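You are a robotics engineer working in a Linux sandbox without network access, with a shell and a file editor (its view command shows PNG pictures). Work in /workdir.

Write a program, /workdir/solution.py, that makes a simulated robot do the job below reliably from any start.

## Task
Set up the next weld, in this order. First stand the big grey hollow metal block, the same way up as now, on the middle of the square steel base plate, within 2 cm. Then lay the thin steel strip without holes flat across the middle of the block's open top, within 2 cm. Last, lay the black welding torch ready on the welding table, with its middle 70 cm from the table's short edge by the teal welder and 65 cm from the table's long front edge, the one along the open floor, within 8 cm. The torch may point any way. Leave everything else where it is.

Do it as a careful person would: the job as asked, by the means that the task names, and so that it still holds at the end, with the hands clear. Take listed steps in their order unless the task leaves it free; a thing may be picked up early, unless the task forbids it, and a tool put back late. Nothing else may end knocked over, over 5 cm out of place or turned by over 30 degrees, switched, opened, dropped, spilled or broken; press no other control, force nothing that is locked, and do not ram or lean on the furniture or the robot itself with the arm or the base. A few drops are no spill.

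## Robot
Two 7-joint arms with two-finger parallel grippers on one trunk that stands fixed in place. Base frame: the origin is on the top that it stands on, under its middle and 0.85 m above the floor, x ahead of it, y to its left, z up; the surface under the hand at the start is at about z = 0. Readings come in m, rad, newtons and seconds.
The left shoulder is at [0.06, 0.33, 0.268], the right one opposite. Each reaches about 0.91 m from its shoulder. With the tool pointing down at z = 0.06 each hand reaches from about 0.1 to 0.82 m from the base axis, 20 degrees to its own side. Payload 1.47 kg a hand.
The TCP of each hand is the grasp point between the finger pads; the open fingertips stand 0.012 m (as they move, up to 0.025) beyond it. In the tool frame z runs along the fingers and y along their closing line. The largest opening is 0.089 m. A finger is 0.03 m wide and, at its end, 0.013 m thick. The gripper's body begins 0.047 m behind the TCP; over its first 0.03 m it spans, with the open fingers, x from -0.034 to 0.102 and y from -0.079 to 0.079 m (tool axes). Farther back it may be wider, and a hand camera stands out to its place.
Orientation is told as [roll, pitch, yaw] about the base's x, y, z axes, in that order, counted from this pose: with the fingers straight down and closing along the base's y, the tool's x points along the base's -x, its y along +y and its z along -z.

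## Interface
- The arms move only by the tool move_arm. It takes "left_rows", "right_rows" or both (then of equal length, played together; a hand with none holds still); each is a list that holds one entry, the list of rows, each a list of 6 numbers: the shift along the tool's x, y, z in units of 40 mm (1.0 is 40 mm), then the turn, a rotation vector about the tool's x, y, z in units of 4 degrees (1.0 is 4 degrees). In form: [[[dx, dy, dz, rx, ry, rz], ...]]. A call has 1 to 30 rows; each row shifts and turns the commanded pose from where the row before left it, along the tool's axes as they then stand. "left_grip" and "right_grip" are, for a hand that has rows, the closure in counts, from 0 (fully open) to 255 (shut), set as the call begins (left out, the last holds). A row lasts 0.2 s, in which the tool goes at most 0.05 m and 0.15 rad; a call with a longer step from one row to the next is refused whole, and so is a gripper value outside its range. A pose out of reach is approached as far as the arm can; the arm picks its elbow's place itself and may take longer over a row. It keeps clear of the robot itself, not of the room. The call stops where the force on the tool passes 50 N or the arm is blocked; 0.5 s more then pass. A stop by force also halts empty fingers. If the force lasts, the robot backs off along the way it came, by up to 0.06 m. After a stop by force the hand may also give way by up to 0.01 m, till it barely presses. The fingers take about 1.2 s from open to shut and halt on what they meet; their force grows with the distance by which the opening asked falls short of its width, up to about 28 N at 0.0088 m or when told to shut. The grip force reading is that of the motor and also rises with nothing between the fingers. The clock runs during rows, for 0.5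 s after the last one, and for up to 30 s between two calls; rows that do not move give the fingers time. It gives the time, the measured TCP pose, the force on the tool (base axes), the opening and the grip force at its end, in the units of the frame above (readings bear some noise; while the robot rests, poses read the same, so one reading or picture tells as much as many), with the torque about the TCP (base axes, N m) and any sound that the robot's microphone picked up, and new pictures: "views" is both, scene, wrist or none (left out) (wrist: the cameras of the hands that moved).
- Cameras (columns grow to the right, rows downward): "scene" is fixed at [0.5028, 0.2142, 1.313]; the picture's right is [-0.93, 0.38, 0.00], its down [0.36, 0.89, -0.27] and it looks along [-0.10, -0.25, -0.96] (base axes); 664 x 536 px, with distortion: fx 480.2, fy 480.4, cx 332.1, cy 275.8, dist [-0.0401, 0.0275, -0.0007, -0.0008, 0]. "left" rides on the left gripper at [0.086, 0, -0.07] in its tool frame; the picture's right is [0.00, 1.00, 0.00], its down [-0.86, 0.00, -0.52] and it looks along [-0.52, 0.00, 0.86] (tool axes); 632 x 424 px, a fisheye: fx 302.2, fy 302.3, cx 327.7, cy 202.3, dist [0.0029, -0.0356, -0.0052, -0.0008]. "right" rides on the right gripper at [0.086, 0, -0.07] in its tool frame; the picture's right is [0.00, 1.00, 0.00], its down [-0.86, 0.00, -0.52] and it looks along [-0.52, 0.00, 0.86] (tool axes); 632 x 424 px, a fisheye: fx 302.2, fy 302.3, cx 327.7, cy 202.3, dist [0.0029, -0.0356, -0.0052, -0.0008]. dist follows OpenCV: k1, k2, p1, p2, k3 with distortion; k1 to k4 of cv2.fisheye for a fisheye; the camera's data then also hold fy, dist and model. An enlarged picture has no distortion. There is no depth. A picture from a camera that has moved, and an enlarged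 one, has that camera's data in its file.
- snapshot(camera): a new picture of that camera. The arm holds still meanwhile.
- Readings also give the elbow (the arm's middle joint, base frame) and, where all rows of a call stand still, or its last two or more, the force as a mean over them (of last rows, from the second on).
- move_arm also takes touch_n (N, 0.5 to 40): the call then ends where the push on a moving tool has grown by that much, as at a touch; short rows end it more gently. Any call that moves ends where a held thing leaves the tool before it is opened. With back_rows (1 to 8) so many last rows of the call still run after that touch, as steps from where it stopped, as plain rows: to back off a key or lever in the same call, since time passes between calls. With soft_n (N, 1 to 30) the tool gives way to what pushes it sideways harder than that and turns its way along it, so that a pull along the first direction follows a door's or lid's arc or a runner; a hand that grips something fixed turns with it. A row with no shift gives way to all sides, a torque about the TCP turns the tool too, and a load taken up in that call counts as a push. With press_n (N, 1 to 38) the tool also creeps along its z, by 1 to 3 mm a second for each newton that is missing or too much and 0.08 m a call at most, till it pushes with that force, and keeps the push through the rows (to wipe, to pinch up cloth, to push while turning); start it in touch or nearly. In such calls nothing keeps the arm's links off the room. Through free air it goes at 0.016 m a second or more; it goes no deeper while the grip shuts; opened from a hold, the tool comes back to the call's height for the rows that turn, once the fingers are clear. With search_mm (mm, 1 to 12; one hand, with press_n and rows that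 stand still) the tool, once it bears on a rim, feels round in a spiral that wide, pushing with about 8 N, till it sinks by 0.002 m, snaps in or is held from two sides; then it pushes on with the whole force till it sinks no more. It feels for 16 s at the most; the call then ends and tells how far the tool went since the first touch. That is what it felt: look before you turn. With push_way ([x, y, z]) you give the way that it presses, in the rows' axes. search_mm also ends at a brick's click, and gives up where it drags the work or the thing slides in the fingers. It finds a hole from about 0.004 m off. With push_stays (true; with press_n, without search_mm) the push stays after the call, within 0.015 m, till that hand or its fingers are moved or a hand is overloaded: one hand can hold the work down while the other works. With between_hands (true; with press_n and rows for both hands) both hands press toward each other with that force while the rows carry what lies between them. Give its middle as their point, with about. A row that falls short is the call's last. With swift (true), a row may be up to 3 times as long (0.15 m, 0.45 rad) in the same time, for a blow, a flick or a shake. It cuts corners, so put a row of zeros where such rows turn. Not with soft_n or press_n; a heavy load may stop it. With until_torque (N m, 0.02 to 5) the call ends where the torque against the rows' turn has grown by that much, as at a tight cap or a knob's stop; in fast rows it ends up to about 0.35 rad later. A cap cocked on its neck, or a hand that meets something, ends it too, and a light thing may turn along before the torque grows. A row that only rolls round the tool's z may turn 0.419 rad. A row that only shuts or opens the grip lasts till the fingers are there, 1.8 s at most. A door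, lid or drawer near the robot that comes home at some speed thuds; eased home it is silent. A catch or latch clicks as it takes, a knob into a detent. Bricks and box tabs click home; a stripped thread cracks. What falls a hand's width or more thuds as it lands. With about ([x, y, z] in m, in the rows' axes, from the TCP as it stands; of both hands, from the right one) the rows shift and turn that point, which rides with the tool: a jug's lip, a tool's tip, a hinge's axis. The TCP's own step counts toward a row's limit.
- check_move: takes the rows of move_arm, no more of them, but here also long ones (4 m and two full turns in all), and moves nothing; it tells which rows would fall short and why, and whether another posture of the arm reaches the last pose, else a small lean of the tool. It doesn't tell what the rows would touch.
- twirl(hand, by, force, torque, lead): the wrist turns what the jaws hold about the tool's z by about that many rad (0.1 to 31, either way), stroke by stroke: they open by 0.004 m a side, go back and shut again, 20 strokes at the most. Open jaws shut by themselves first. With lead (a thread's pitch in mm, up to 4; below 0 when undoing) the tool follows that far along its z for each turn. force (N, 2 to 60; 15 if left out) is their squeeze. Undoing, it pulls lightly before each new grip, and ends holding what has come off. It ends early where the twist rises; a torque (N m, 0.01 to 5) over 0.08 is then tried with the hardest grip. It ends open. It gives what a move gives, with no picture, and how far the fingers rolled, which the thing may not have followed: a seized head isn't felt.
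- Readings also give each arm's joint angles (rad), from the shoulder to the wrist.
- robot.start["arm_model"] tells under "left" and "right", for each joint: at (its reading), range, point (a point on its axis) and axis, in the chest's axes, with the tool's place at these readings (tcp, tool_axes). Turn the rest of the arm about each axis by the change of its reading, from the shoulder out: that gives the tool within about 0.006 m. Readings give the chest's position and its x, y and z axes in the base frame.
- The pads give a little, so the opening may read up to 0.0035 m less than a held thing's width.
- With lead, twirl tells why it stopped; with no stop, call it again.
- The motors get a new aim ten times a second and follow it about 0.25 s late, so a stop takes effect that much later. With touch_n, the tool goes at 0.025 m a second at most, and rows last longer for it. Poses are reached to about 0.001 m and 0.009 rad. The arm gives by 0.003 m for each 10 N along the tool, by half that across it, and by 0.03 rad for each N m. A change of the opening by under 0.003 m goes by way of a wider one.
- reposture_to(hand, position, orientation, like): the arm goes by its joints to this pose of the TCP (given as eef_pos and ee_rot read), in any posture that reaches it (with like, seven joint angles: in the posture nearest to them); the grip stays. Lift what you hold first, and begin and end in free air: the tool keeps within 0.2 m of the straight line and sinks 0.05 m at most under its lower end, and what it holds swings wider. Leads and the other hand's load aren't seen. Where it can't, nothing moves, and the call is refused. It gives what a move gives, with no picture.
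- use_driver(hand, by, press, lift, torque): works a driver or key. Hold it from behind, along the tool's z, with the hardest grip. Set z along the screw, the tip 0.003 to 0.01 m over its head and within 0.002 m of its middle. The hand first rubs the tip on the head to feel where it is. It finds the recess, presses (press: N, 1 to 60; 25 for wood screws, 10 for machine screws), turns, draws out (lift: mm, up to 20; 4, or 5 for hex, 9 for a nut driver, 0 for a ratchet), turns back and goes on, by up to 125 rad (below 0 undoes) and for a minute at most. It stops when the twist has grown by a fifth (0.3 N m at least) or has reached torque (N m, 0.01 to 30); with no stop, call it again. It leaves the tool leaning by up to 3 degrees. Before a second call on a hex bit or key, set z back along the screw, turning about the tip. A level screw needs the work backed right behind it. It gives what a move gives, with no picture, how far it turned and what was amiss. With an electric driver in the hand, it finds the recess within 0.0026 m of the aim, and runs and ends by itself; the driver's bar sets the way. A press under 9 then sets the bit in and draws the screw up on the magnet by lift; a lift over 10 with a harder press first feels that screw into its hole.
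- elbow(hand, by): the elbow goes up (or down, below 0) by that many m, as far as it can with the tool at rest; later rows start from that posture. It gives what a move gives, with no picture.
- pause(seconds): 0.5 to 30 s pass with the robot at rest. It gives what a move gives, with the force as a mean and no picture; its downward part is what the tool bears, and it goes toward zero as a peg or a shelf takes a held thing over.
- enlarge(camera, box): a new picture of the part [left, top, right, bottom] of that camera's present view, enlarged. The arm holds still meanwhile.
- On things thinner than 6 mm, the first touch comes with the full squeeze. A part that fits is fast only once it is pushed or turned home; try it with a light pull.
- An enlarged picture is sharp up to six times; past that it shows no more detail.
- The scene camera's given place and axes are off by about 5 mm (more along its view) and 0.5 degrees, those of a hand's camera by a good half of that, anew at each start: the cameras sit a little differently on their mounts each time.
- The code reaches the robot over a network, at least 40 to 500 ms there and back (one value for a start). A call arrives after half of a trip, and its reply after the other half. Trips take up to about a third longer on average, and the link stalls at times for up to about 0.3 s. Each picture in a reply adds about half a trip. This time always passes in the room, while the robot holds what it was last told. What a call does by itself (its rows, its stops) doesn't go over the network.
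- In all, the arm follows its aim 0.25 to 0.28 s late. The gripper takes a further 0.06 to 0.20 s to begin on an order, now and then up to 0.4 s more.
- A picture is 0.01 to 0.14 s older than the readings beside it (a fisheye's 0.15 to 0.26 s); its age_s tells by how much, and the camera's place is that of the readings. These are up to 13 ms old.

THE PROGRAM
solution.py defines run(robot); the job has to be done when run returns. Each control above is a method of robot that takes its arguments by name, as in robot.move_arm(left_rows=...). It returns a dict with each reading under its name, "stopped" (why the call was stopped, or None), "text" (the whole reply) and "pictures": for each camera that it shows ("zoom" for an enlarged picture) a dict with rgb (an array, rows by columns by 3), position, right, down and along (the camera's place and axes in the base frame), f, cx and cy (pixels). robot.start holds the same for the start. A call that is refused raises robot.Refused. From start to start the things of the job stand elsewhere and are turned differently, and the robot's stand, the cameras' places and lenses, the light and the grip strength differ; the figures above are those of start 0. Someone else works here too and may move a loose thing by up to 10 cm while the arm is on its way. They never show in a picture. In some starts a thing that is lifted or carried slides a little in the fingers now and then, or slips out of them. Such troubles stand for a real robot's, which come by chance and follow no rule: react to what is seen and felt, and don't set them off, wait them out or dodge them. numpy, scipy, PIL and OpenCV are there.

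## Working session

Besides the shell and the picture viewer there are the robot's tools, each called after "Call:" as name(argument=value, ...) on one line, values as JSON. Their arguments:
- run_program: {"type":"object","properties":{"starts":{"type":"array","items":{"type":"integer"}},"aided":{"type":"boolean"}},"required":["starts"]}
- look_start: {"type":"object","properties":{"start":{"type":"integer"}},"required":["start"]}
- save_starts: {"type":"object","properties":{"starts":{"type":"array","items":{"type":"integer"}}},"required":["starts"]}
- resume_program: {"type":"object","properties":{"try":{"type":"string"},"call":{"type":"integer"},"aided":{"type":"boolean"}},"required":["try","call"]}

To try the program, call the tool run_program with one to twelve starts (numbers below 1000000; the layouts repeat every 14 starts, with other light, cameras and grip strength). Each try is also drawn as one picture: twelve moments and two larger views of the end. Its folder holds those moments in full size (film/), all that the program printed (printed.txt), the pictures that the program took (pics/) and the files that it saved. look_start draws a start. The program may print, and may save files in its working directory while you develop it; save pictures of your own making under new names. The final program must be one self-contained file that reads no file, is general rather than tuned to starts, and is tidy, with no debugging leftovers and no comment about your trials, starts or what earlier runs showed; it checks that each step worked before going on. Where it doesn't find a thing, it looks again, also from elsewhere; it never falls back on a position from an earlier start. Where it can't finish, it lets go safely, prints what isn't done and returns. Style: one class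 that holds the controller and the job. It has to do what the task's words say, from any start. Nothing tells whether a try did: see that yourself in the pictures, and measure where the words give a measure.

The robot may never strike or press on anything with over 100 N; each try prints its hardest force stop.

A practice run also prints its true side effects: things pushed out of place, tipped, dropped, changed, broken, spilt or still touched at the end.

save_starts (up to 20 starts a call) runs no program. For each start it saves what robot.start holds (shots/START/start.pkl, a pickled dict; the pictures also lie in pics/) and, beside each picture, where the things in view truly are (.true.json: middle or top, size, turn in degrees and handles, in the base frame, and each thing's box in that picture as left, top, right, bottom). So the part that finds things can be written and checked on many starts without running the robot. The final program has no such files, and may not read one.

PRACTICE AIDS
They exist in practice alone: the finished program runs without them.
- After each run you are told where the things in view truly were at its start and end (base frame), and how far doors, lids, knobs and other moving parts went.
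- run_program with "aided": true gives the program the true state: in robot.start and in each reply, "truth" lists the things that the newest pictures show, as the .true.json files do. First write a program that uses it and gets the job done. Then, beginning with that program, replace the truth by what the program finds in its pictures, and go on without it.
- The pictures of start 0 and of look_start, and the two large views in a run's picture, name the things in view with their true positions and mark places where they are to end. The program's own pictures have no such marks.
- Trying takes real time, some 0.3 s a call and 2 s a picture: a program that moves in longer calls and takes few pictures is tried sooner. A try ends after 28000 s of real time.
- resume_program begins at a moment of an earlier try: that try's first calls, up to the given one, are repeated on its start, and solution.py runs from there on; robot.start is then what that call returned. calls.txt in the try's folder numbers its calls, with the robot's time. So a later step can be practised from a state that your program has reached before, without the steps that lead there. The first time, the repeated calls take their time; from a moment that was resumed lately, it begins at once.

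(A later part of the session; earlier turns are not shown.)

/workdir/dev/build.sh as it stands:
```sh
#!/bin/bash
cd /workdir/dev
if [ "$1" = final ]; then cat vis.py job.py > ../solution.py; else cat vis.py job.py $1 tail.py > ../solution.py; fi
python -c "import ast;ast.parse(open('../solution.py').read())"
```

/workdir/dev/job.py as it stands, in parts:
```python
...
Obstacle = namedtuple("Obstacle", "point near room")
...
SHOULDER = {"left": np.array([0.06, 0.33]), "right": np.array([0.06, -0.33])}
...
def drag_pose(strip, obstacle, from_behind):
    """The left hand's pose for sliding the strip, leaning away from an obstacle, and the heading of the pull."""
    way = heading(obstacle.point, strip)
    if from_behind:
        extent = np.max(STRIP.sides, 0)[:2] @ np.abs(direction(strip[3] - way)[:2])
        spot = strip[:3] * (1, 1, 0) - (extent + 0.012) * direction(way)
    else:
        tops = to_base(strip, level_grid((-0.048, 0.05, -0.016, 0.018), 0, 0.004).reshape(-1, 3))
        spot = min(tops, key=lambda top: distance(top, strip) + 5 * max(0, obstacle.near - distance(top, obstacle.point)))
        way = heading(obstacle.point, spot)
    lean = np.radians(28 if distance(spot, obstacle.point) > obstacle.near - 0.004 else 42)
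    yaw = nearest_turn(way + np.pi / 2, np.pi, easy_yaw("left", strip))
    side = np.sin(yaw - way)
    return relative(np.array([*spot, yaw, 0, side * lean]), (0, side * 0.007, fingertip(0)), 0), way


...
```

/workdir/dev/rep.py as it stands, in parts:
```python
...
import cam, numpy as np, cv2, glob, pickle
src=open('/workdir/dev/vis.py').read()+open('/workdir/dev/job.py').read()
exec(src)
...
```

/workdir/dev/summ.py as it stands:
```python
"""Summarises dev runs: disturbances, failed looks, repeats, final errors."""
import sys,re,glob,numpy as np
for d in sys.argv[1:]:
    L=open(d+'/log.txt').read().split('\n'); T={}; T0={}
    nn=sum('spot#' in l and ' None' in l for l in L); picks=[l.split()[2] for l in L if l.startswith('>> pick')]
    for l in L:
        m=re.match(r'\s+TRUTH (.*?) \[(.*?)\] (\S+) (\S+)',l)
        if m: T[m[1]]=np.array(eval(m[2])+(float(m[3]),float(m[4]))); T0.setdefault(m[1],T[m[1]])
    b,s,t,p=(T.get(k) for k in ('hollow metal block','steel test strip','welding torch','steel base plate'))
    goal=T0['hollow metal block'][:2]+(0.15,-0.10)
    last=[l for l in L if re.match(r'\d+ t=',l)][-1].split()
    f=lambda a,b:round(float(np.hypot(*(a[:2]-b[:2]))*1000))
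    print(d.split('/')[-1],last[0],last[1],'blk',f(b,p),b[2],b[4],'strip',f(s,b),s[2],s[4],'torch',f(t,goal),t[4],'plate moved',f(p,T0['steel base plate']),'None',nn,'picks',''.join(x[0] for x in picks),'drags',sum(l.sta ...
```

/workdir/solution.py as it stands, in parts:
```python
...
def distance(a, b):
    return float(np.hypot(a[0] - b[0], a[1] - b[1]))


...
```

Call:
run_program(starts=[38,54,55,56], aided=true)

```text
start 38: the program ran to its end; ended at 310 s after 152 calls; force stops 0; side effects: none; picture: runs/021_start38/film.png
truly, at the start (base frame, m): hollow metal block middle [0.37, 0.08, 0.048], turned -90.0 degrees; base plate top top [0.544, 0.342, 0.008], turned -90.0 degrees; steel test strip middle [0.199, 0.331, 0.003], turned -90.0 degrees; welding torch middle [0.499, -0.283, 0.027], turned -30.0 degrees; welding table tool side top [0.52, -0.34, 0.0], turned -90.0 degrees; gas nozzle middle [0.463, -0.078, 0.027], turned -30.0 degrees; torch trigger middle [0.389, -0.385, 0.053], slid to -0.0 (shut 0.0, open 0.003); steel base plate middle [0.544, 0.342, 0.004], turned -90.0 degrees; knurled fixture pin middle [0.5, 0.45, 0.009], turned -19.0 degrees
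truly, at the end (base frame, m): hollow metal block middle [0.544, 0.341, 0.056], turned -90.0 degrees; base plate top top [0.544, 0.342, 0.008], turned -90.0 degrees; steel test strip middle [0.545, 0.342, 0.108], turned 0.0 degrees; welding torch middle [0.553, -0.04, 0.027], turned -26.0 degrees; welding table tool side top [0.52, -0.34, 0.0], turned -90.0 degrees; knurled fixture pin middle [0.5, 0.5, 0.009], turned -90.0 degrees; knurled fixture pin middle [0.5, 0.45, 0.009], turned -19.0 degrees; flat fixture stop middle [0.5, 0.477, 0.006], turned -90.0 degrees; knurled fixture pin middle [0.6, 0.5, 0.009], turned -53.0 degrees; knurled fixture pin middle [0.6, 0.45, 0.009], turned 18.0 degrees; steel base plate middle [0.544, 0.342, 0.004], turned -90.0 degrees; flat fixture stop middle [0.6, 0.477, 0.006], turned -90.0 degrees; voltage dial middle [0.388, -0.965, 0.075], turned to 80.0 degrees (shut 0.0, open 240.0)
truly, parts that move: torch trigger slides from 0 (shut) to 3 (open) mm: -0 at the start, -0 to -0 on the way, -0 at the end; voltage dial turns from 0 (shut) to 240 (open) degrees: 80 at the start, 80 to 80 on the way, 80 at the end; anti-spatter spray bottle trigger turns from 0 (shut) to 20 (open) degrees: -0 at the start, -0 to -0 on the way, -0 at the end
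Done: stand the block on the base plate.
FORCED strip at 0.08
FORCED strip at 0.107
Done: lay the strip across the block.
Done: lay the torch ready.

start 54: the program ran to its end; ended at 488 s after 205 calls; force stops 0; side effects: none; picture: runs/021_start54/film.png
truly, at the start (base frame, m): hollow metal block middle [0.37, 0.08, 0.048], turned -90.0 degrees; base plate top top [0.544, 0.342, 0.008], turned -90.0 degrees; steel test strip middle [0.259, 0.272, 0.003], turned -90.0 degrees; welding torch middle [0.499, -0.283, 0.027], turned -30.0 degrees; welding table tool side top [0.52, -0.34, 0.0], turned -90.0 degrees; gas nozzle middle [0.463, -0.078, 0.027], turned -30.0 degrees; steel base plate middle [0.544, 0.342, 0.004], turned -90.0 degrees; knurled fixture pin middle [0.5, 0.45, 0.009], turned -19.0 degrees; knurled fixture pin middle [0.65, 0.3, 0.009], turned 55.0 degrees; torch trigger middle [0.389, -0.385, 0.053], slid to -0.0 (shut 0.0, open 0.003); flat fixture stop middle [0.65, 0.327, 0.006], turned -90.0 degrees; knurled fixture pin middle [0.65, 0.35, 0.009], turned -16.0 degrees; flat fixture stop middle [0.5, 0.477, 0.006], turned -90.0 degrees; knurled fixture pin middle [0.5, 0.5, 0.009], turned -90.0 degrees; knurled fixture pin middle [0.6, 0.45, 0.009], turned 18.0 degrees; flat fixture stop middle [0.6, 0.477, 0.006], turned -90.0 degrees
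truly, at the end (base frame, m): hollow metal block middle [0.546, 0.342, 0.056], turned -90.0 degrees; base plate top top [0.544, 0.342, 0.008], turned -90.0 degrees; steel test strip middle [0.547, 0.342, 0.108], turned -1.0 degrees; welding torch middle [0.55, -0.046, 0.027], turned -27.0 degrees; welding table tool side top [0.52, -0.34, 0.0], turned -90.0 degrees; knurled fixture pin middle [0.5, 0.5, 0.009], turned -90.0 degrees; knurled fixture pin middle [0.5, 0.45, 0.009], turned -19.0 degrees; flat fixture stop middle [0.5, 0.477, 0.006], turned -90.0 degrees; knurled fixture pin middle [0.6, 0.5, 0.009], turned -53.0 degrees; knurled fixture pin middle [0.6, 0.45, 0.009], turned 18.0 degrees; steel base plate middle [0.544, 0.342, 0.004], turned -90.0 degrees; flat fixture stop middle [0.6, 0.477, 0.006], turned -90.0 degrees; voltage dial middle [0.388, -0.965, 0.075], turned to 80.0 degrees (shut 0.0, open 240.0)
truly, parts that move: torch trigger slides from 0 (shut) to 3 (open) mm: -0 at the start, -0 to -0 on the way, -0 at the end; voltage dial turns from 0 (shut) to 240 (open) degrees: 80 at the start, 80 to 80 on the way, 80 at the end; anti-spatter spray bottle trigger turns from 0 (shut) to 20 (open) degrees: -0 at the start, -0 to -0 on the way, -0 at the end
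Done: stand the block on the base plate.
FORCED strip at 0.09
FORCED strip at 0.067
Done: lay the strip across the block.
Done: lay the torch ready.

start 55: the program ran to its end; ended at 466 s after 193 calls; force stops 0; side effects: strip was dropped, not set down; picture: runs/021_start55/film.png
truly, at the start (base frame, m): hollow metal block middle [0.37, 0.08, 0.048], turned -90.0 degrees; base plate top top [0.544, 0.342, 0.008], turned -90.0 degrees; steel test strip middle [0.256, 0.252, 0.003], turned -90.0 degrees; welding torch middle [0.499, -0.283, 0.027], turned -30.0 degrees; welding table tool side top [0.52, -0.34, 0.0], turned -90.0 degrees; gas nozzle middle [0.463, -0.078, 0.027], turned -30.0 degrees; steel base plate middle [0.544, 0.342, 0.004], turned -90.0 degrees; knurled fixture pin middle [0.5, 0.45, 0.009], turned -19.0 degrees; flat fixture stop middle [0.5, 0.477, 0.006], turned -90.0 degrees; knurled fixture pin middle [0.5, 0.5, 0.009], turned -90.0 degrees; torch trigger middle [0.389, -0.385, 0.053], slid to -0.0 (shut 0.0, open 0.003); knurled fixture pin middle [0.65, 0.3, 0.009], turned 55.0 degrees; knurled fixture pin middle [0.65, 0.35, 0.009], turned -16.0 degrees; flat fixture stop middle [0.65, 0.327, 0.006], turned -90.0 degrees; knurled fixture pin middle [0.6, 0.45, 0.009], turned 18.0 degrees; flat fixture stop middle [0.6, 0.477, 0.006], turned -90.0 degrees
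truly, at the end (base frame, m): hollow metal block middle [0.544, 0.344, 0.056], turned -90.0 degrees; base plate top top [0.544, 0.342, 0.008], turned -90.0 degrees; steel test strip middle [0.545, 0.343, 0.108], turned 0.0 degrees; welding torch middle [0.55, -0.042, 0.027], turned -26.0 degrees; welding table tool side top [0.52, -0.34, 0.0], turned -90.0 degrees; knurled fixture pin middle [0.5, 0.5, 0.009], turned -90.0 degrees; knurled fixture pin middle [0.5, 0.45, 0.009], turned -19.0 degrees; flat fixture stop middle [0.5, 0.477, 0.006], turned -90.0 degrees; knurled fixture pin middle [0.6, 0.5, 0.009], turned -53.0 degrees; knurled fixture pin middle [0.6, 0.45, 0.009], turned 18.0 degrees; steel base plate middle [0.544, 0.342, 0.004], turned -90.0 degrees; flat fixture stop middle [0.6, 0.477, 0.006], turned -90.0 degrees
truly, parts that move: torch trigger slides from 0 (shut) to 3 (open) mm: -0 at the start, -0 to -0 on the way, -0 at the end; voltage dial turns from 0 (shut) to 240 (open) degrees: 80 at the start, 80 to 80 on the way, 80 at the end; anti-spatter spray bottle trigger turns from 0 (shut) to 20 (open) degrees: -0 at the start, -0 to -0 on the way, -0 at the end
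Done: stand the block on the base plate.
FORCED strip at 0.137
FORCED strip at 0.111
Done: lay the strip across the block.
Done: lay the torch ready.

start 56: the program ran to its end; ended at 398 s after 181 calls; force stops 0; side effects: strip was dropped, not set down; picture: runs/021_start56/film.png
truly, at the start (base frame, m): hollow metal block middle [0.42, 0.03, 0.048], turned -90.0 degrees; base plate top top [0.594, 0.292, 0.008], turned -90.0 degrees; steel test strip middle [0.203, 0.144, 0.003], turned -90.0 degrees; welding torch middle [0.549, -0.333, 0.027], turned -30.0 degrees; welding table tool side top [0.57, -0.39, 0.0], turned -90.0 degrees; gas nozzle middle [0.513, -0.128, 0.027], turned -30.0 degrees; torch trigger middle [0.439, -0.435, 0.053], slid to -0.0 (shut 0.0, open 0.003); steel base plate middle [0.594, 0.292, 0.004], turned -90.0 degrees; knurled fixture pin middle [0.55, 0.4, 0.009], turned -19.0 degrees; flat fixture stop middle [0.55, 0.427, 0.006], turned -90.0 degrees; knurled fixture pin middle [0.55, 0.45, 0.009], turned -90.0 degrees; knurled fixture pin middle [0.7, 0.25, 0.009], turned 55.0 degrees; flat fixture stop middle [0.7, 0.277, 0.006], turned -90.0 degrees; knurled fixture pin middle [0.7, 0.3, 0.009], turned -16.0 degrees; knurled fixture pin middle [0.65, 0.4, 0.009], turned 18.0 degrees; flat fixture stop middle [0.65, 0.427, 0.006], turned -90.0 degrees
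truly, at the end (base frame, m): hollow metal block middle [0.594, 0.293, 0.056], turned -90.0 degrees; base plate top top [0.594, 0.292, 0.008], turned -90.0 degrees; steel test strip middle [0.595, 0.292, 0.108], turned 0.0 degrees; welding torch middle [0.602, -0.091, 0.027], turned -27.0 degrees; welding table tool side top [0.57, -0.39, 0.0], turned -90.0 degrees; knurled fixture pin middle [0.55, 0.45, 0.009], turned -90.0 degrees; flat fixture stop middle [0.55, 0.427, 0.006], turned -90.0 degrees; knurled fixture pin middle [0.55, 0.4, 0.009], turned -19.0 degrees; knurled fixture pin middle [0.65, 0.45, 0.009], turned -53.0 degrees; flat fixture stop middle [0.65, 0.427, 0.006], turned -90.0 degrees; knurled fixture pin middle [0.65, 0.4, 0.009], turned 18.0 degrees
truly, parts that move: torch trigger slides from 0 (shut) to 3 (open) mm: -0 at the start, -0 to -0 on the way, -0 at the end; anti-spatter spray bottle trigger turns from 0 (shut) to 20 (open) degrees: -0 at the start, -0 to -0 on the way, -0 at the end
Done: stand the block on the base plate.
FORCED strip at 0.139
FORCED strip at 0.07
Done: lay the strip across the block.
Done: lay the torch ready.
```

```bash
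cd /workdir; dev/build.sh final; wc -l solution.py; awk 'length>120{print FILENAME": "FNR": "length}' solution.py; python -m pyflakes solution.py 2>&1 | head; grep -n "print(\|open(\|truth\|pickle\|import " solution.py
python - <<'E'
import ast,re
src=open('solution.py').read()
t=ast.parse(src)
names=set()
for n in ast.walk(t):
    if isinstance(n,(ast.FunctionDef,ast.ClassDef)): names.add(n.name)
for n in t.body:
    if isinstance(n,ast.Assign):
        for x in n.targets:
            if isinstance(x,ast.Name): names.add(x.id)
print([n for n in names if len(re.findall(r'\b'+n+r'\b',src))<2])
E
python dev/summ.py runs/021_start* 2>&1 | cut -c1-220 | head -40
```

```text
810 solution.py
solution.py: 405: 122
python3.13: No module named pyflakes
7:from collections import namedtuple
9:import cv2
10:import numpy as np
11:from scipy import ndimage
12:from scipy.optimize import least_squares
13:from scipy.spatial.transform import Rotation
803:                print(f"Done: {steps.pop(0)[0]}.")
805:            print(f"Not done: {'; '.join(name for name, _ in steps)} ({trouble}).")
['__init__']
021_start38 152 t=309.7 blk 1 0.056 0.0 strip 1 0.108 0.0 torch 39 90.0 plate moved 0 None 1 picks bbssst drags 2 3
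021_start54 205 t=487.9 blk 2 0.056 0.0 strip 1 0.108 0.0 torch 40 90.0 plate moved 0 None 0 picks bsssst drags 5 3
021_start55 193 t=465.8 blk 2 0.056 0.0 strip 1 0.108 0.0 torch 37 90.0 plate moved 0 None 0 picks bssst drags 5 3
021_start56 181 t=398.0 blk 1 0.056 0.0 strip 1 0.108 180.0 torch 38 90.0 plate moved 0 None 0 picks bssst drags 4 3
```

```bash
cd /workdir; python - <<'E'
p='dev/job.py'
s=open(p).read()
old="""        spot = min(tops, key=lambda top: distance(top, strip) + 5 * max(0, obstacle.near - distance(top, obstacle.point)))
"""
new="""        cramped = np.maximum(0, obstacle.near - np.linalg.norm(tops[:, :2] - obstacle.point[:2], axis=1))
        spot = tops[np.argmin(np.linalg.norm(tops[:, :2] - strip[:2], axis=1) + 5 * cramped)]
"""
assert old in s
open(p,'w').write(s.replace(old,new))
E
cp solution.py /tmp/old_sol.py; dev/build.sh final; awk 'length>120{print FILENAME": "FNR": "length}' solution.py
python - <<'E'
import importlib.util, numpy as np
def load(p,n):
    s=importlib.util.spec_from_file_location(n,p); m=importlib.util.module_from_spec(s); s.loader.exec_module(m); return m
a=load('/tmp/old_sol.py','a'); b=load('solution.py','b')
rng=np.random.default_rng(0); worst=0
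for i in range(300):
    strip=np.array([*rng.uniform(0.05,0.4,2),0.006,rng.uniform(-3,3),0,0])
    for pt in (a.SHOULDER['left'],(0,0),np.array([0.3,0.3,0.1,0,0,0])):
        for fb in (0,1):
            x=a.drag_pose(strip,a.Obstacle(pt,0.143,0.2),fb); y=b.drag_pose(strip,b.Obstacle(pt,0.143,0.2),fb)
            worst=max(worst,np.abs(x[0]-y[0]).max(),abs(x[1]-y[1]))
print(worst)
E
rm -rf __pycache__; cp solution.py dev/final_v1.py
```

```text
0
```

Call:
run_program(starts=[200,201,202,203,204,205,206,207,208,209])

```text
start 200: the program ran to its end; ended at 220 s after 107 calls; force stops 0; side effects: none; picture: runs/022_start200/film.png
truly, at the start (base frame, m): hollow metal block middle [0.37, 0.08, 0.048], turned -90.0 degrees; base plate top top [0.544, 0.342, 0.008], turned -90.0 degrees; steel test strip middle [0.206, 0.219, 0.003], turned -90.0 degrees; welding torch middle [0.499, -0.283, 0.027], turned -30.0 degrees; welding table tool side top [0.52, -0.34, 0.0], turned -90.0 degrees; gas nozzle middle [0.463, -0.078, 0.027], turned -30.0 degrees; steel base plate middle [0.544, 0.342, 0.004], turned -90.0 degrees; knurled fixture pin middle [0.5, 0.45, 0.009], turned -19.0 degrees; flat fixture stop middle [0.5, 0.478, 0.006], turned -90.0 degrees; knurled fixture pin middle [0.5, 0.5, 0.009], turned -90.0 degrees; knurled fixture pin middle [0.65, 0.3, 0.009], turned 55.0 degrees; knurled fixture pin middle [0.65, 0.35, 0.009], turned -16.0 degrees; torch trigger middle [0.389, -0.385, 0.053], slid to -0.0 (shut 0.0, open 0.003); knurled fixture pin middle [0.6, 0.45, 0.009], turned 18.0 degrees; flat fixture stop middle [0.65, 0.328, 0.006], turned -90.0 degrees; flat fixture stop middle [0.6, 0.478, 0.006], turned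 -90.0 degrees
truly, at the end (base frame, m): hollow metal block middle [0.547, 0.342, 0.056], turned -90.0 degrees; base plate top top [0.544, 0.342, 0.008], turned -90.0 degrees; steel test strip middle [0.546, 0.342, 0.108], turned 0.0 degrees; welding torch middle [0.556, -0.039, 0.027], turned -27.0 degrees; welding table tool side top [0.52, -0.34, 0.0], turned -90.0 degrees; knurled fixture pin middle [0.5, 0.5, 0.009], turned -90.0 degrees; knurled fixture pin middle [0.5, 0.45, 0.009], turned -19.0 degrees; flat fixture stop middle [0.5, 0.478, 0.006], turned -90.0 degrees; knurled fixture pin middle [0.6, 0.5, 0.009], turned -53.0 degrees; knurled fixture pin middle [0.6, 0.45, 0.009], turned 18.0 degrees; steel base plate middle [0.544, 0.342, 0.004], turned -90.0 degrees; flat fixture stop middle [0.6, 0.478, 0.006], turned -90.0 degrees
truly, parts that move: torch trigger slides from 0 (shut) to 3 (open) mm: -0 at the start, -0 to -0 on the way, -0 at the end; voltage dial turns from 0 (shut) to 240 (open) degrees: 80 at the start, 80 to 80 on the way, 80 at the end; anti-spatter spray bottle trigger turns from 0 (shut) to 20 (open) degrees: -0 at the start, -0 to -0 on the way, -0 at the end
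Done: stand the block on the base plate.
Done: lay the strip across the block.
Done: lay the torch ready.

start 201: the program ran to its end; ended at 166 s after 85 calls; force stops 0; side effects: none; picture: runs/022_start201/film.png
truly, at the start (base frame, m): hollow metal block middle [0.37, 0.03, 0.048], turned -90.0 degrees; base plate top top [0.544, 0.292, 0.008], turned -90.0 degrees; steel test strip middle [0.175, 0.139, 0.003], turned -90.0 degrees; welding torch middle [0.499, -0.333, 0.027], turned -30.0 degrees; welding table tool side top [0.52, -0.39, 0.0], turned -90.0 degrees; gas nozzle middle [0.463, -0.128, 0.027], turned -30.0 degrees; torch trigger middle [0.389, -0.435, 0.053], slid to -0.0 (shut 0.0, open 0.003); steel base plate middle [0.544, 0.292, 0.004], turned -90.0 degrees; knurled fixture pin middle [0.5, 0.4, 0.009], turned -19.0 degrees; knurled fixture pin middle [0.65, 0.25, 0.009], turned 55.0 degrees
truly, at the end (base frame, m): hollow metal block middle [0.545, 0.291, 0.056], turned -90.0 degrees; base plate top top [0.544, 0.292, 0.008], turned -90.0 degrees; steel test strip middle [0.548, 0.292, 0.108], turned 0.0 degrees; welding torch middle [0.55, -0.089, 0.027], turned -26.0 degrees; welding table tool side top [0.52, -0.39, 0.0], turned -90.0 degrees; knurled fixture pin middle [0.5, 0.45, 0.009], turned -90.0 degrees; flat fixture stop middle [0.5, 0.427, 0.006], turned -90.0 degrees; knurled fixture pin middle [0.5, 0.4, 0.009], turned -19.0 degrees; knurled fixture pin middle [0.6, 0.45, 0.009], turned -53.0 degrees; flat fixture stop middle [0.6, 0.427, 0.006], turned -90.0 degrees; knurled fixture pin middle [0.6, 0.4, 0.009], turned 18.0 degrees; steel base plate middle [0.544, 0.292, 0.004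], turned -90.0 degrees
truly, parts that move: torch trigger slides from 0 (shut) to 3 (open) mm: -0 at the start, -0 to -0 on the way, -0 at the end; anti-spatter spray bottle trigger turns from 0 (shut) to 20 (open) degrees: -0 at the start, -0 to -0 on the way, -0 at the end
Done: stand the block on the base plate.
Done: lay the strip across the block.
Done: lay the torch ready.

start 202: the program ran to its end; ended at 168 s after 85 calls; force stops 0; side effects: none; picture: runs/022_start202/film.png
truly, at the start (base frame, m): hollow metal block middle [0.37, 0.13, 0.048], turned -90.0 degrees; base plate top top [0.544, 0.392, 0.008], turned -90.0 degrees; steel test strip middle [0.288, 0.371, 0.003], turned -90.0 degrees; welding torch middle [0.499, -0.233, 0.027], turned -30.0 degrees; welding table tool side top [0.52, -0.29, 0.0], turned -90.0 degrees; gas nozzle middle [0.463, -0.028, 0.027], turned -30.0 degrees; steel base plate middle [0.544, 0.392, 0.004], turned -90.0 degrees; knurled fixture pin middle [0.5, 0.5, 0.009], turned -19.0 degrees; torch trigger middle [0.389, -0.335, 0.053], slid to -0.0 (shut 0.0, open 0.003); flat fixture stop middle [0.5, 0.527, 0.006], turned -90.0 degrees; knurled fixture pin middle [0.5, 0.55, 0.009], turned -90.0 degrees; knurled fixture pin middle [0.65, 0.35, 0.009], turned 55.0 degrees; knurled fixture pin middle [0.65, 0.4, 0.009], turned -16.0 degrees; knurled fixture pin middle [0.6, 0.5, 0.009], turned 18.0 degrees; flat fixture stop middle [0.65, 0.377, 0.006], turned -90.0 degrees; flat fixture stop middle [0.6, 0.527, 0.006], turned -90.0 degrees
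truly, at the end (base frame, m): hollow metal block middle [0.544, 0.391, 0.056], turned -89.0 degrees; base plate top top [0.544, 0.392, 0.008], turned -90.0 degrees; steel test strip middle [0.544, 0.391, 0.108], turned 1.0 degrees; welding torch middle [0.555, -0.002, 0.027], turned -28.0 degrees; welding table tool side top [0.52, -0.29, 0.0], turned -90.0 degrees; knurled fixture pin middle [0.5, 0.5, 0.009], turned -19.0 degrees; knurled fixture pin middle [0.5, 0.55, 0.009], turned -90.0 degrees; flat fixture stop middle [0.5, 0.527, 0.006], turned -90.0 degrees; steel base plate middle [0.544, 0.392, 0.004], turned -90.0 degrees; knurled fixture pin middle [0.6, 0.5, 0.009], turned 18.0 degrees; knurled fixture pin middle [0.6, 0.55, 0.009], turned -53.0 degrees; flat fixture stop middle [0.6, 0.527, 0.006], turned -90.0 degrees; voltage dial middle [0.388, -0.915, 0.075], turned to 80.0 degrees (shut 0.0, open 240.0); knurled fixture pin middle [0.65, 0.4, 0.009], turned -16.0 degrees
truly, parts that move: torch trigger slides from 0 (shut) to 3 (open) mm: -0 at the start, -0 to -0 on the way, -0 at the end; voltage dial turns from 0 (shut) to 240 (open) degrees: 80 at the start, 80 to 80 on the way, 80 at the end; anti-spatter spray bottle trigger turns from 0 (shut) to 20 (open) degrees: -0 at the start, -0 to -0 on the way, -0 at the end
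Done: stand the block on the base plate.
Done: lay the strip across the block.
Done: lay the torch ready.

start 203: the program ran to its end; ended at 203 s after 102 calls; force stops 0; side effects: none; picture: runs/022_start203/film.png
truly, at the start (base frame, m): hollow metal block middle [0.42, 0.13, 0.048], turned -90.0 degrees; base plate top top [0.594, 0.392, 0.008], turned -90.0 degrees; steel test strip middle [0.323, 0.451, 0.003], turned -90.0 degrees; welding torch middle [0.549, -0.233, 0.027], turned -30.0 degrees; welding table tool side top [0.57, -0.29, 0.0], turned -90.0 degrees; gas nozzle middle [0.513, -0.028, 0.027], turned -30.0 degrees; torch trigger middle [0.439, -0.335, 0.053], slid to -0.0 (shut 0.0, open 0.003); steel base plate middle [0.594, 0.392, 0.004], turned -90.0 degrees; anti-spatter spray bottle trigger middle [0.885, -0.211, 0.18], turned to -0.0 degrees (shut 0.0, open 20.0); knurled fixture pin middle [0.55, 0.5, 0.009], turned -19.0 degrees; small square tube middle [0.885, -0.1, 0.03], turned -99.0 degrees
truly, at the end (base frame, m): hollow metal block middle [0.597, 0.392, 0.056], turned -90.0 degrees; base plate top top [0.594, 0.392, 0.008], turned -90.0 degrees; steel test strip middle [0.593, 0.39, 0.108], turned 0.0 degrees; welding torch middle [0.605, 0.009, 0.027], turned -26.0 degrees; welding table tool side top [0.57, -0.29, 0.0], turned -90.0 degrees; knurled fixture pin middle [0.55, 0.5, 0.009], turned -19.0 degrees; knurled fixture pin middle [0.55, 0.55, 0.009], turned -90.0 degrees; flat fixture stop middle [0.55, 0.528, 0.006], turned -90.0 degrees; steel base plate middle [0.594, 0.392, 0.004], turned -90.0 degrees; knurled fixture pin middle [0.65, 0.5, 0.009], turned 18.0 degrees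; voltage dial middle [0.438, -0.915, 0.075], turned to 80.0 degrees (shut 0.0, open 240.0); knurled fixture pin middle [0.65, 0.55, 0.009], turned -53.0 degrees; flat fixture stop middle [0.65, 0.528, 0.006], turned -90.0 degrees
truly, parts that move: torch trigger slides from 0 (shut) to 3 (open) mm: -0 at the start, -0 to -0 on the way, -0 at the end; anti-spatter spray bottle trigger turns from 0 (shut) to 20 (open) degrees: -0 at the start, -0 to -0 on the way, -0 at the end; voltage dial turns from 0 (shut) to 240 (open) degrees: 80 at the start, 80 to 80 on the way, 80 at the end
Done: stand the block on the base plate.
Done: lay the strip across the block.
Done: lay the torch ready.

start 204: the program ran to its end; ended at 286 s after 156 calls; force stops 0; side effects: none; picture: runs/022_start204/film.png
truly, at the start (base frame, m): hollow metal block middle [0.37, 0.03, 0.048], turned -90.0 degrees; base plate top top [0.544, 0.292, 0.008], turned -90.0 degrees; steel test strip middle [0.178, 0.027, 0.003], turned -90.0 degrees; welding torch middle [0.499, -0.333, 0.027], turned -30.0 degrees; welding table tool side top [0.52, -0.39, 0.0], turned -90.0 degrees; gas nozzle middle [0.463, -0.128, 0.027], turned -30.0 degrees; steel base plate middle [0.544, 0.292, 0.004], turned -90.0 degrees; knurled fixture pin middle [0.5, 0.4, 0.009], turned -19.0 degrees; knurled fixture pin middle [0.65, 0.25, 0.009], turned 55.0 degrees; knurled fixture pin middle [0.65, 0.3, 0.009], turned -16.0 degrees; flat fixture stop middle [0.65, 0.277, 0.006], turned -90.0 degrees; flat fixture stop middle [0.5, 0.427, 0.006], turned -90.0 degrees; torch trigger middle [0.389, -0.435, 0.053], slid to -0.0 (shut 0.0, open 0.003); knurled fixture pin middle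 [0.6, 0.4, 0.009], turned 18.0 degrees; knurled fixture pin middle [0.5, 0.45, 0.009], turned -90.0 degrees; flat fixture stop middle [0.6, 0.427, 0.006], turned -90.0 degrees
truly, at the end (base frame, m): hollow metal block middle [0.546, 0.291, 0.056], turned -90.0 degrees; base plate top top [0.544, 0.292, 0.008], turned -90.0 degrees; steel test strip middle [0.546, 0.291, 0.108], turned 0.0 degrees; welding torch middle [0.551, -0.091, 0.027], turned -28.0 degrees; welding table tool side top [0.52, -0.39, 0.0], turned -90.0 degrees; knurled fixture pin middle [0.5, 0.45, 0.009], turned -90.0 degrees; flat fixture stop middle [0.5, 0.427, 0.006], turned -90.0 degrees; knurled fixture pin middle [0.5, 0.4, 0.009], turned -19.0 degrees; knurled fixture pin middle [0.6, 0.45, 0.009], turned -53.0 degrees; flat fixture stop middle [0.6, 0.427, 0.006], turned -90.0 degrees; knurled fixture pin middle [0.6, 0.4, 0.009], turned 18.0 degrees; steel base plate middle [0.544, 0.292, 0.004], turned -90.0 degrees
truly, parts that move: torch trigger slides from 0 (shut) to 3 (open) mm: -0 at the start, -0 to -0 on the way, -0 at the end; anti-spatter spray bottle trigger turns from 0 (shut) to 20 (open) degrees: -0 at the start, -0 to -0 on the way, -0 at the end
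Done: stand the block on the base plate.
Done: lay the strip across the block.
Done: lay the torch ready.

start 205: the program ran to its end; ended at 172 s after 85 calls; force stops 0; side effects: none; picture: runs/022_start205/film.png
truly, at the start (base frame, m): hollow metal block middle [0.37, 0.13, 0.048], turned -90.0 degrees; base plate top top [0.544, 0.392, 0.008], turned -90.0 degrees; steel test strip middle [0.2, 0.084, 0.003], turned -90.0 degrees; welding torch middle [0.499, -0.233, 0.027], turned -30.0 degrees; welding table tool side top [0.52, -0.29, 0.0], turned -90.0 degrees; gas nozzle middle [0.463, -0.028, 0.027], turned -30.0 degrees; steel base plate middle [0.544, 0.392, 0.004], turned -90.0 degrees; torch trigger middle [0.389, -0.335, 0.053], slid to -0.0 (shut 0.0, open 0.003); knurled fixture pin middle [0.65, 0.35, 0.009], turned 55.0 degrees; knurled fixture pin middle [0.5, 0.5, 0.009], turned -19.0 degrees; flat fixture stop middle [0.65, 0.378, 0.006], turned -90.0 degrees; knurled fixture pin middle [0.65, 0.4, 0.009], turned -16.0 degrees; flat fixture stop middle [0.5, 0.528, 0.006], turned -90.0 degrees; knurled fixture pin middle [0.5, 0.55, 0.009], turned -90.0 degrees; knurled fixture pin middle [0.6, 0.5, 0.009], turned 18.0 degrees; flat fixture stop middle [0.6, 0.528, 0.006], turned -90.0 degrees
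truly, at the end (base frame, m): hollow metal block middle [0.546, 0.393, 0.056], turned -90.0 degrees; base plate top top [0.544, 0.392, 0.008], turned -90.0 degrees; steel test strip middle [0.549, 0.392, 0.108], turned -1.0 degrees; welding torch middle [0.548, 0.009, 0.027], turned -23.0 degrees; welding table tool side top [0.52, -0.29, 0.0], turned -90.0 degrees; knurled fixture pin middle [0.5, 0.5, 0.009], turned -19.0 degrees; knurled fixture pin middle [0.5, 0.55, 0.009], turned -90.0 degrees; flat fixture stop middle [0.5, 0.528, 0.006], turned -90.0 degrees; steel base plate middle [0.544, 0.392, 0.004], turned -90.0 degrees; knurled fixture pin middle [0.6, 0.5, 0.009], turned 18.0 degrees; knurled fixture pin middle [0.6, 0.55, 0.009], turned -53.0 degrees; flat fixture stop middle [0.6, 0.528, 0.006], turned -90.0 degrees; voltage dial middle [0.388, -0.915, 0.075], turned to 80.0 degrees (shut 0.0, open 240.0); gas nozzle middle [0.489, 0.209, 0.027], turned -23.0 degrees; knurled fixture pin middle [0.65, 0.4, 0.009], turned -16.0 degrees
truly, parts that move: torch trigger slides from 0 (shut) to 3 (open) mm: -0 at the start, -0 to -0 on the way, -0 at the end; voltage dial turns from 0 (shut) to 240 (open) degrees: 80 at the start, 80 to 80 on the way, 80 at the end; anti-spatter spray bottle trigger turns from 0 (shut) to 20 (open) degrees: -0 at the start, -0 to -0 on the way, -0 at the end
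Done: stand the block on the base plate.
Done: lay the strip across the block.
Done: lay the torch ready.

start 206: the program ran to its end; ended at 248 s after 112 calls; force stops 0; side effects: none; picture: runs/022_start206/film.png
truly, at the start (base frame, m): hollow metal block middle [0.37, 0.08, 0.048], turned -90.0 degrees; base plate top top [0.544, 0.342, 0.008], turned -90.0 degrees; steel test strip middle [0.199, 0.331, 0.003], turned -90.0 degrees; welding torch middle [0.499, -0.283, 0.027], turned -30.0 degrees; welding table tool side top [0.52, -0.34, 0.0], turned -90.0 degrees; gas nozzle middle [0.463, -0.078, 0.027], turned -30.0 degrees; steel base plate middle [0.544, 0.342, 0.004], turned -90.0 degrees; knurled fixture pin middle [0.5, 0.45, 0.009], turned -19.0 degrees; flat fixture stop middle [0.5, 0.477, 0.006], turned -90.0 degrees; knurled fixture pin middle [0.5, 0.5, 0.009], turned -90.0 degrees; knurled fixture pin middle [0.6, 0.45, 0.009], turned 18.0 degrees; knurled fixture pin middle [0.65, 0.3, 0.009], turned 55.0 degrees; knurled fixture pin middle [0.65, 0.35, 0.009], turned -16.0 degrees; torch trigger middle [0.389, -0.385, 0.053], slid to -0.0 (shut 0.0, open 0.003); flat fixture stop middle [0.65, 0.327, 0.006], turned -90.0 degrees; flat fixture stop middle [0.6, 0.477, 0.006], turned -90.0 degrees
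truly, at the end (base frame, m): hollow metal block middle [0.546, 0.342, 0.056], turned -90.0 degrees; base plate top top [0.544, 0.342, 0.008], turned -90.0 degrees; steel test strip middle [0.548, 0.342, 0.108], turned 0.0 degrees; welding torch middle [0.551, -0.04, 0.027], turned -26.0 degrees; welding table tool side top [0.52, -0.34, 0.0], turned -90.0 degrees; knurled fixture pin middle [0.5, 0.5, 0.009], turned -90.0 degrees; knurled fixture pin middle [0.5, 0.45, 0.009], turned -19.0 degrees; flat fixture stop middle [0.5, 0.477, 0.006], turned -90.0 degrees; knurled fixture pin middle [0.6, 0.5, 0.009], turned -53.0 degrees; knurled fixture pin middle [0.6, 0.45, 0.009], turned 18.0 degrees; flat fixture stop middle [0.6, 0.477, 0.006], turned -90.0 degrees; steel base plate middle [0.544, 0.342, 0.004], turned -90.0 degrees; voltage dial middle [0.388, -0.965, 0.075], turned to 80.0 degrees (shut 0.0, open 240.0)
truly, parts that move: torch trigger slides from 0 (shut) to 3 (open) mm: -0 at the start, -0 to -0 on the way, -0 at the end; voltage dial turns from 0 (shut) to 240 (open) degrees: 80 at the start, 80 to 80 on the way, 80 at the end; anti-spatter spray bottle trigger turns from 0 (shut) to 20 (open) degrees: -0 at the start, -0 to -0 on the way, -0 at the end
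Done: stand the block on the base plate.
Done: lay the strip across the block.
Done: lay the torch ready.

start 207: the program ran to its end; ended at 506 s after 252 calls; force stops 0; side effects: none; picture: runs/022_start207/film.png
truly, at the start (base frame, m): hollow metal block middle [0.37, 0.08, 0.048], turned -90.0 degrees; base plate top top [0.544, 0.342, 0.008], turned -90.0 degrees; steel test strip middle [0.224, 0.355, 0.003], turned -90.0 degrees; welding torch middle [0.499, -0.283, 0.027], turned -30.0 degrees; welding table tool side top [0.52, -0.34, 0.0], turned -90.0 degrees; gas nozzle middle [0.463, -0.078, 0.027], turned -30.0 degrees; steel base plate middle [0.544, 0.342, 0.004], turned -90.0 degrees; knurled fixture pin middle [0.5, 0.45, 0.009], turned -19.0 degrees; torch trigger middle [0.389, -0.385, 0.053], slid to -0.0 (shut 0.0, open 0.003); knurled fixture pin middle [0.65, 0.3, 0.009], turned 55.0 degrees; flat fixture stop middle [0.5, 0.478, 0.006], turned -90.0 degrees; knurled fixture pin middle [0.65, 0.35, 0.009], turned -16.0 degrees; flat fixture stop middle [0.65, 0.328, 0.006], turned -90.0 degrees; knurled fixture pin middle [0.5, 0.5, 0.009], turned -90.0 degrees; knurled fixture pin middle [0.6, 0.45, 0.009], turned 18.0 degrees; flat fixture stop middle [0.6, 0.478, 0.006], turned -90.0 degrees
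truly, at the end (base frame, m): hollow metal block middle [0.546, 0.34, 0.056], turned -90.0 degrees; base plate top top [0.544, 0.342, 0.008], turned -90.0 degrees; steel test strip middle [0.546, 0.338, 0.108], turned -180.0 degrees; welding torch middle [0.556, -0.04, 0.027], turned -27.0 degrees; welding table tool side top [0.52, -0.34, 0.0], turned -90.0 degrees; knurled fixture pin middle [0.5, 0.5, 0.009], turned -90.0 degrees; knurled fixture pin middle [0.5, 0.45, 0.009], turned -19.0 degrees; flat fixture stop middle [0.5, 0.478, 0.006], turned -90.0 degrees; knurled fixture pin middle [0.6, 0.5, 0.009], turned -53.0 degrees; knurled fixture pin middle [0.6, 0.45, 0.009], turned 18.0 degrees; steel base plate middle [0.544, 0.342, 0.004], turned -90.0 degrees; flat fixture stop middle [0.6, 0.478, 0.006], turned -90.0 degrees
truly, parts that move: torch trigger slides from 0 (shut) to 3 (open) mm: -0 at the start, -0 to -0 on the way, -0 at the end; voltage dial turns from 0 (shut) to 240 (open) degrees: 80 at the start, 80 to 80 on the way, 80 at the end; anti-spatter spray bottle trigger turns from 0 (shut) to 20 (open) degrees: -0 at the start, -0 to -0 on the way, -0 at the end
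Done: stand the block on the base plate.
Done: lay the strip across the block.
Done: lay the torch ready.

start 208: the program ran to its end; ended at 193 s after 99 calls; force stops 0; side effects: none; picture: runs/022_start208/film.png
truly, at the start (base frame, m): hollow metal block middle [0.37, 0.08, 0.048], turned -90.0 degrees; base plate top top [0.544, 0.342, 0.008], turned -90.0 degrees; steel test strip middle [0.259, 0.272, 0.003], turned -90.0 degrees; welding torch middle [0.499, -0.283, 0.027], turned -30.0 degrees; welding table tool side top [0.52, -0.34, 0.0], turned -90.0 degrees; gas nozzle middle [0.463, -0.078, 0.027], turned -30.0 degrees; torch trigger middle [0.389, -0.385, 0.053], slid to -0.0 (shut 0.0, open 0.003); steel base plate middle [0.544, 0.342, 0.004], turned -90.0 degrees; knurled fixture pin middle [0.5, 0.45, 0.009], turned -19.0 degrees; knurled fixture pin middle [0.65, 0.3, 0.009], turned 55.0 degrees; flat fixture stop middle [0.65, 0.327, 0.006], turned -90.0 degrees; knurled fixture pin middle [0.65, 0.35, 0.009], turned -16.0 degrees; flat fixture stop middle [0.5, 0.477, 0.006], turned -90.0 degrees; anti-spatter spray bottle trigger middle [0.834, -0.261, 0.18], turned to -0.0 degrees (shut 0.0, open 20.0); knurled fixture pin middle [0.5, 0.5, 0.009], turned -90.0 degrees; knurled fixture pin middle [0.6, 0.45, 0.009], turned 18.0 degrees
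truly, at the end (base frame, m): hollow metal block middle [0.544, 0.343, 0.056], turned -90.0 degrees; base plate top top [0.544, 0.342, 0.008], turned -90.0 degrees; steel test strip middle [0.543, 0.343, 0.108], turned 1.0 degrees; welding torch middle [0.543, -0.039, 0.027], turned -23.0 degrees; welding table tool side top [0.52, -0.34, 0.0], turned -90.0 degrees; knurled fixture pin middle [0.5, 0.5, 0.009], turned -90.0 degrees; knurled fixture pin middle [0.5, 0.45, 0.009], turned -19.0 degrees; flat fixture stop middle [0.5, 0.477, 0.006], turned -90.0 degrees; knurled fixture pin middle [0.6, 0.5, 0.009], turned -53.0 degrees; knurled fixture pin middle [0.6, 0.45, 0.009], turned 18.0 degrees; steel base plate middle [0.544, 0.342, 0.004], turned -90.0 degrees; flat fixture stop middle [0.6, 0.477, 0.006], turned -90.0 degrees; voltage dial middle [0.388, -0.965, 0.075], turned to 80.0 degrees (shut 0.0, open 240.0)
truly, parts that move: torch trigger slides from 0 (shut) to 3 (open) mm: -0 at the start, -0 to -0 on the way, -0 at the end; anti-spatter spray bottle trigger turns from 0 (shut) to 20 (open) degrees: -0 at the start, -0 to -0 on the way, -0 at the end; voltage dial turns from 0 (shut) to 240 (open) degrees: 80 at the start, 80 to 80 on the way, 80 at the end
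Done: stand the block on the base plate.
Done: lay the strip across the block.
Done: lay the torch ready.

start 209: the program ran to its end; ended at 207 s after 97 calls; force stops 0; side effects: none; picture: runs/022_start209/film.png
truly, at the start (base frame, m): hollow metal block middle [0.37, 0.08, 0.048], turned -90.0 degrees; base plate top top [0.544, 0.342, 0.008], turned -90.0 degrees; steel test strip middle [0.256, 0.252, 0.003], turned -90.0 degrees; welding torch middle [0.499, -0.283, 0.027], turned -30.0 degrees; welding table tool side top [0.52, -0.34, 0.0], turned -90.0 degrees; gas nozzle middle [0.463, -0.078, 0.027], turned -30.0 degrees; steel base plate middle [0.544, 0.342, 0.004], turned -90.0 degrees; torch trigger middle [0.389, -0.385, 0.053], slid to -0.0 (shut 0.0, open 0.003); knurled fixture pin middle [0.5, 0.45, 0.009], turned -19.0 degrees; flat fixture stop middle [0.5, 0.477, 0.006], turned -90.0 degrees; knurled fixture pin middle [0.5, 0.5, 0.009], turned -90.0 degrees; knurled fixture pin middle [0.65, 0.3, 0.009], turned 55.0 degrees; knurled fixture pin middle [0.65, 0.35, 0.009], turned -16.0 degrees; flat fixture stop middle [0.65, 0.327, 0.006], turned -90.0 degrees; knurled fixture pin middle [0.6, 0.45, 0.009], turned 18.0 degrees; flat fixture stop middle [0.6, 0.477, 0.006], turned -90.0 degrees
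truly, at the end (base frame, m): hollow metal block middle [0.544, 0.343, 0.056], turned -91.0 degrees; base plate top top [0.544, 0.342, 0.008], turned -90.0 degrees; steel test strip middle [0.545, 0.344, 0.108], turned -1.0 degrees; welding torch middle [0.546, -0.042, 0.027], turned -26.0 degrees; welding table tool side top [0.52, -0.34, 0.0], turned -90.0 degrees; knurled fixture pin middle [0.5, 0.5, 0.009], turned -90.0 degrees; knurled fixture pin middle [0.5, 0.45, 0.009], turned -19.0 degrees; flat fixture stop middle [0.5, 0.477, 0.006], turned -90.0 degrees; knurled fixture pin middle [0.6, 0.5, 0.009], turned -53.0 degrees; knurled fixture pin middle [0.6, 0.45, 0.009], turned 18.0 degrees; flat fixture stop middle [0.6, 0.477, 0.006], turned -90.0 degrees; steel base plate middle [0.544, 0.342, 0.004], turned -90.0 degrees
truly, parts that move: torch trigger slides from 0 (shut) to 3 (open) mm: -0 at the start, -0 to -0 on the way, -0 at the end; voltage dial turns from 0 (shut) to 240 (open) degrees: 80 at the start, 80 to 80 on the way, 80 at the end; anti-spatter spray bottle trigger turns from 0 (shut) to 20 (open) degrees: -0 at the start, -0 to -0 on the way, -0 at the end
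Done: stand the block on the base plate.
Done: lay the strip across the block.
Done: lay the torch ready.
```

View /workdir/runs/022_start207/film.png

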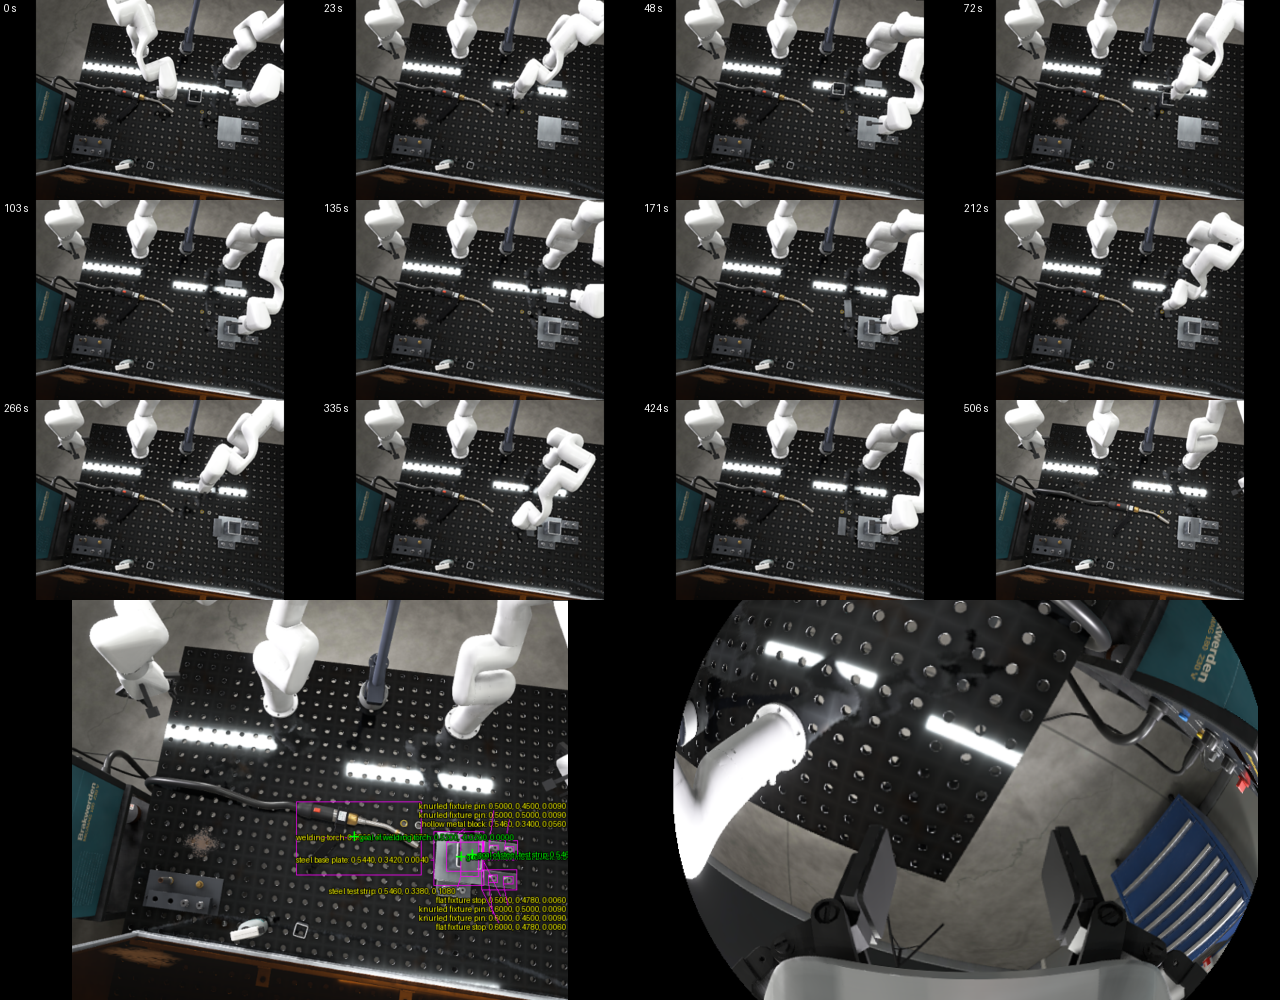

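```bash
cd /workdir; ls runs/022_start207 runs/022_start207/film; head -30 runs/022_start207/calls.txt | cut -c1-260; cat dev/summ.py; cat dev/falls.py
```

```text
runs/022_start207:
calls.txt
film
film.png
pics
printed.txt
solution.py

runs/022_start207/film:
00_0s.png
01_23s.png
02_48s.png
03_72s.png
04_103s.png
05_135s.png
06_171s.png
07_212s.png
08_266s.png
09_335s.png
10_424s.png
11_506s.png
1 3.2 s reposture_to
2 5.9 s reposture_to
3 7.1 s move_arm
4 7.1 s snapshot
5 11.2 s move_arm
6 11.3 s snapshot
7 12.9 s move_arm
8 12.9 s snapshot
9 17.2 s move_arm
10 17.3 s snapshot
11 21.4 s move_arm
12 22.6 s move_arm
13 22.7 s snapshot
14 24.9 s move_arm
15 24.9 s snapshot
16 26.7 s move_arm
17 26.8 s snapshot
18 28.4 s move_arm
19 28.5 s snapshot
20 32.8 s move_arm
21 32.8 s snapshot
22 37.0 s move_arm
23 38.2 s move_arm
24 38.3 s snapshot
25 40.1 s move_arm
26 40.2 s snapshot
27 42.2 s move_arm
28 42.2 s snapshot
29 47.7 s move_arm
30 47.8 s snapshot
"""Summarises dev runs: disturbances, failed looks, repeats, final errors."""
import sys,re,glob,numpy as np
for d in sys.argv[1:]:
    L=open(d+'/log.txt').read().split('\n'); T={}; T0={}
    nn=sum('spot#' in l and ' None' in l for l in L); picks=[l.split()[2] for l in L if l.startswith('>> pick')]
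    for l in L:
        m=re.match(r'\s+TRUTH (.*?) \[(.*?)\] (\S+) (\S+)',l)
        if m: T[m[1]]=np.array(eval(m[2])+(float(m[3]),float(m[4]))); T0.setdefault(m[1],T[m[1]])
    b,s,t,p=(T.get(k) for k in ('hollow metal block','steel test strip','welding torch','steel base plate'))
    goal=T0['hollow metal block'][:2]+(0.15,-0.10)
    last=[l for l in L if re.match(r'\d+ t=',l)][-1].split()
    f=lambda a,b:round(float(np.hypot(*(a[:2]-b[:2]))*1000))
    print(d.split('/')[-1],last[0],last[1],'blk',f(b,p),b[2],b[4],'strip',f(s,b),s[2],s[4],'torch',f(t,goal),t[4],'plate moved',f(p,T0['steel base plate']),'None',nn,'picks',''.join(x[0] for x in picks),'drags',sum(l.startswith('>> drag') for l in L),open(d+'/printed.txt').read().count('Done:'))
import sys,re
for d in sys.argv[1:]:
    prev=None; last=''; out=[]
    for l in open(d+'/log.txt'):
        if re.match(r'\d+ t=',l): last=l
        m=re.match(r'\s+TRUTH steel test strip \[(.*?)\] (\S+) (\S+)',l)
        if m: prev,cur=(cur if prev is not None else [0,0,0]),eval(m[1])
        if m and ('left the tool' in last or ("'left_grip': 0" in last and prev[2]>0.04)) and cur[2]<0.1:
            hz=eval(re.search(r'\[[^]]*\]',last)[0])[2]
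            out.append(f"{'slip' if 'left the' in last else 'FORCED'}#{last.split()[0]} hand {hz:.3f} from {prev[2]} to {cur[2]}{' thud' if 'thud' in last else ''};"); last=''
    if out: print(d[5:],*out)
```

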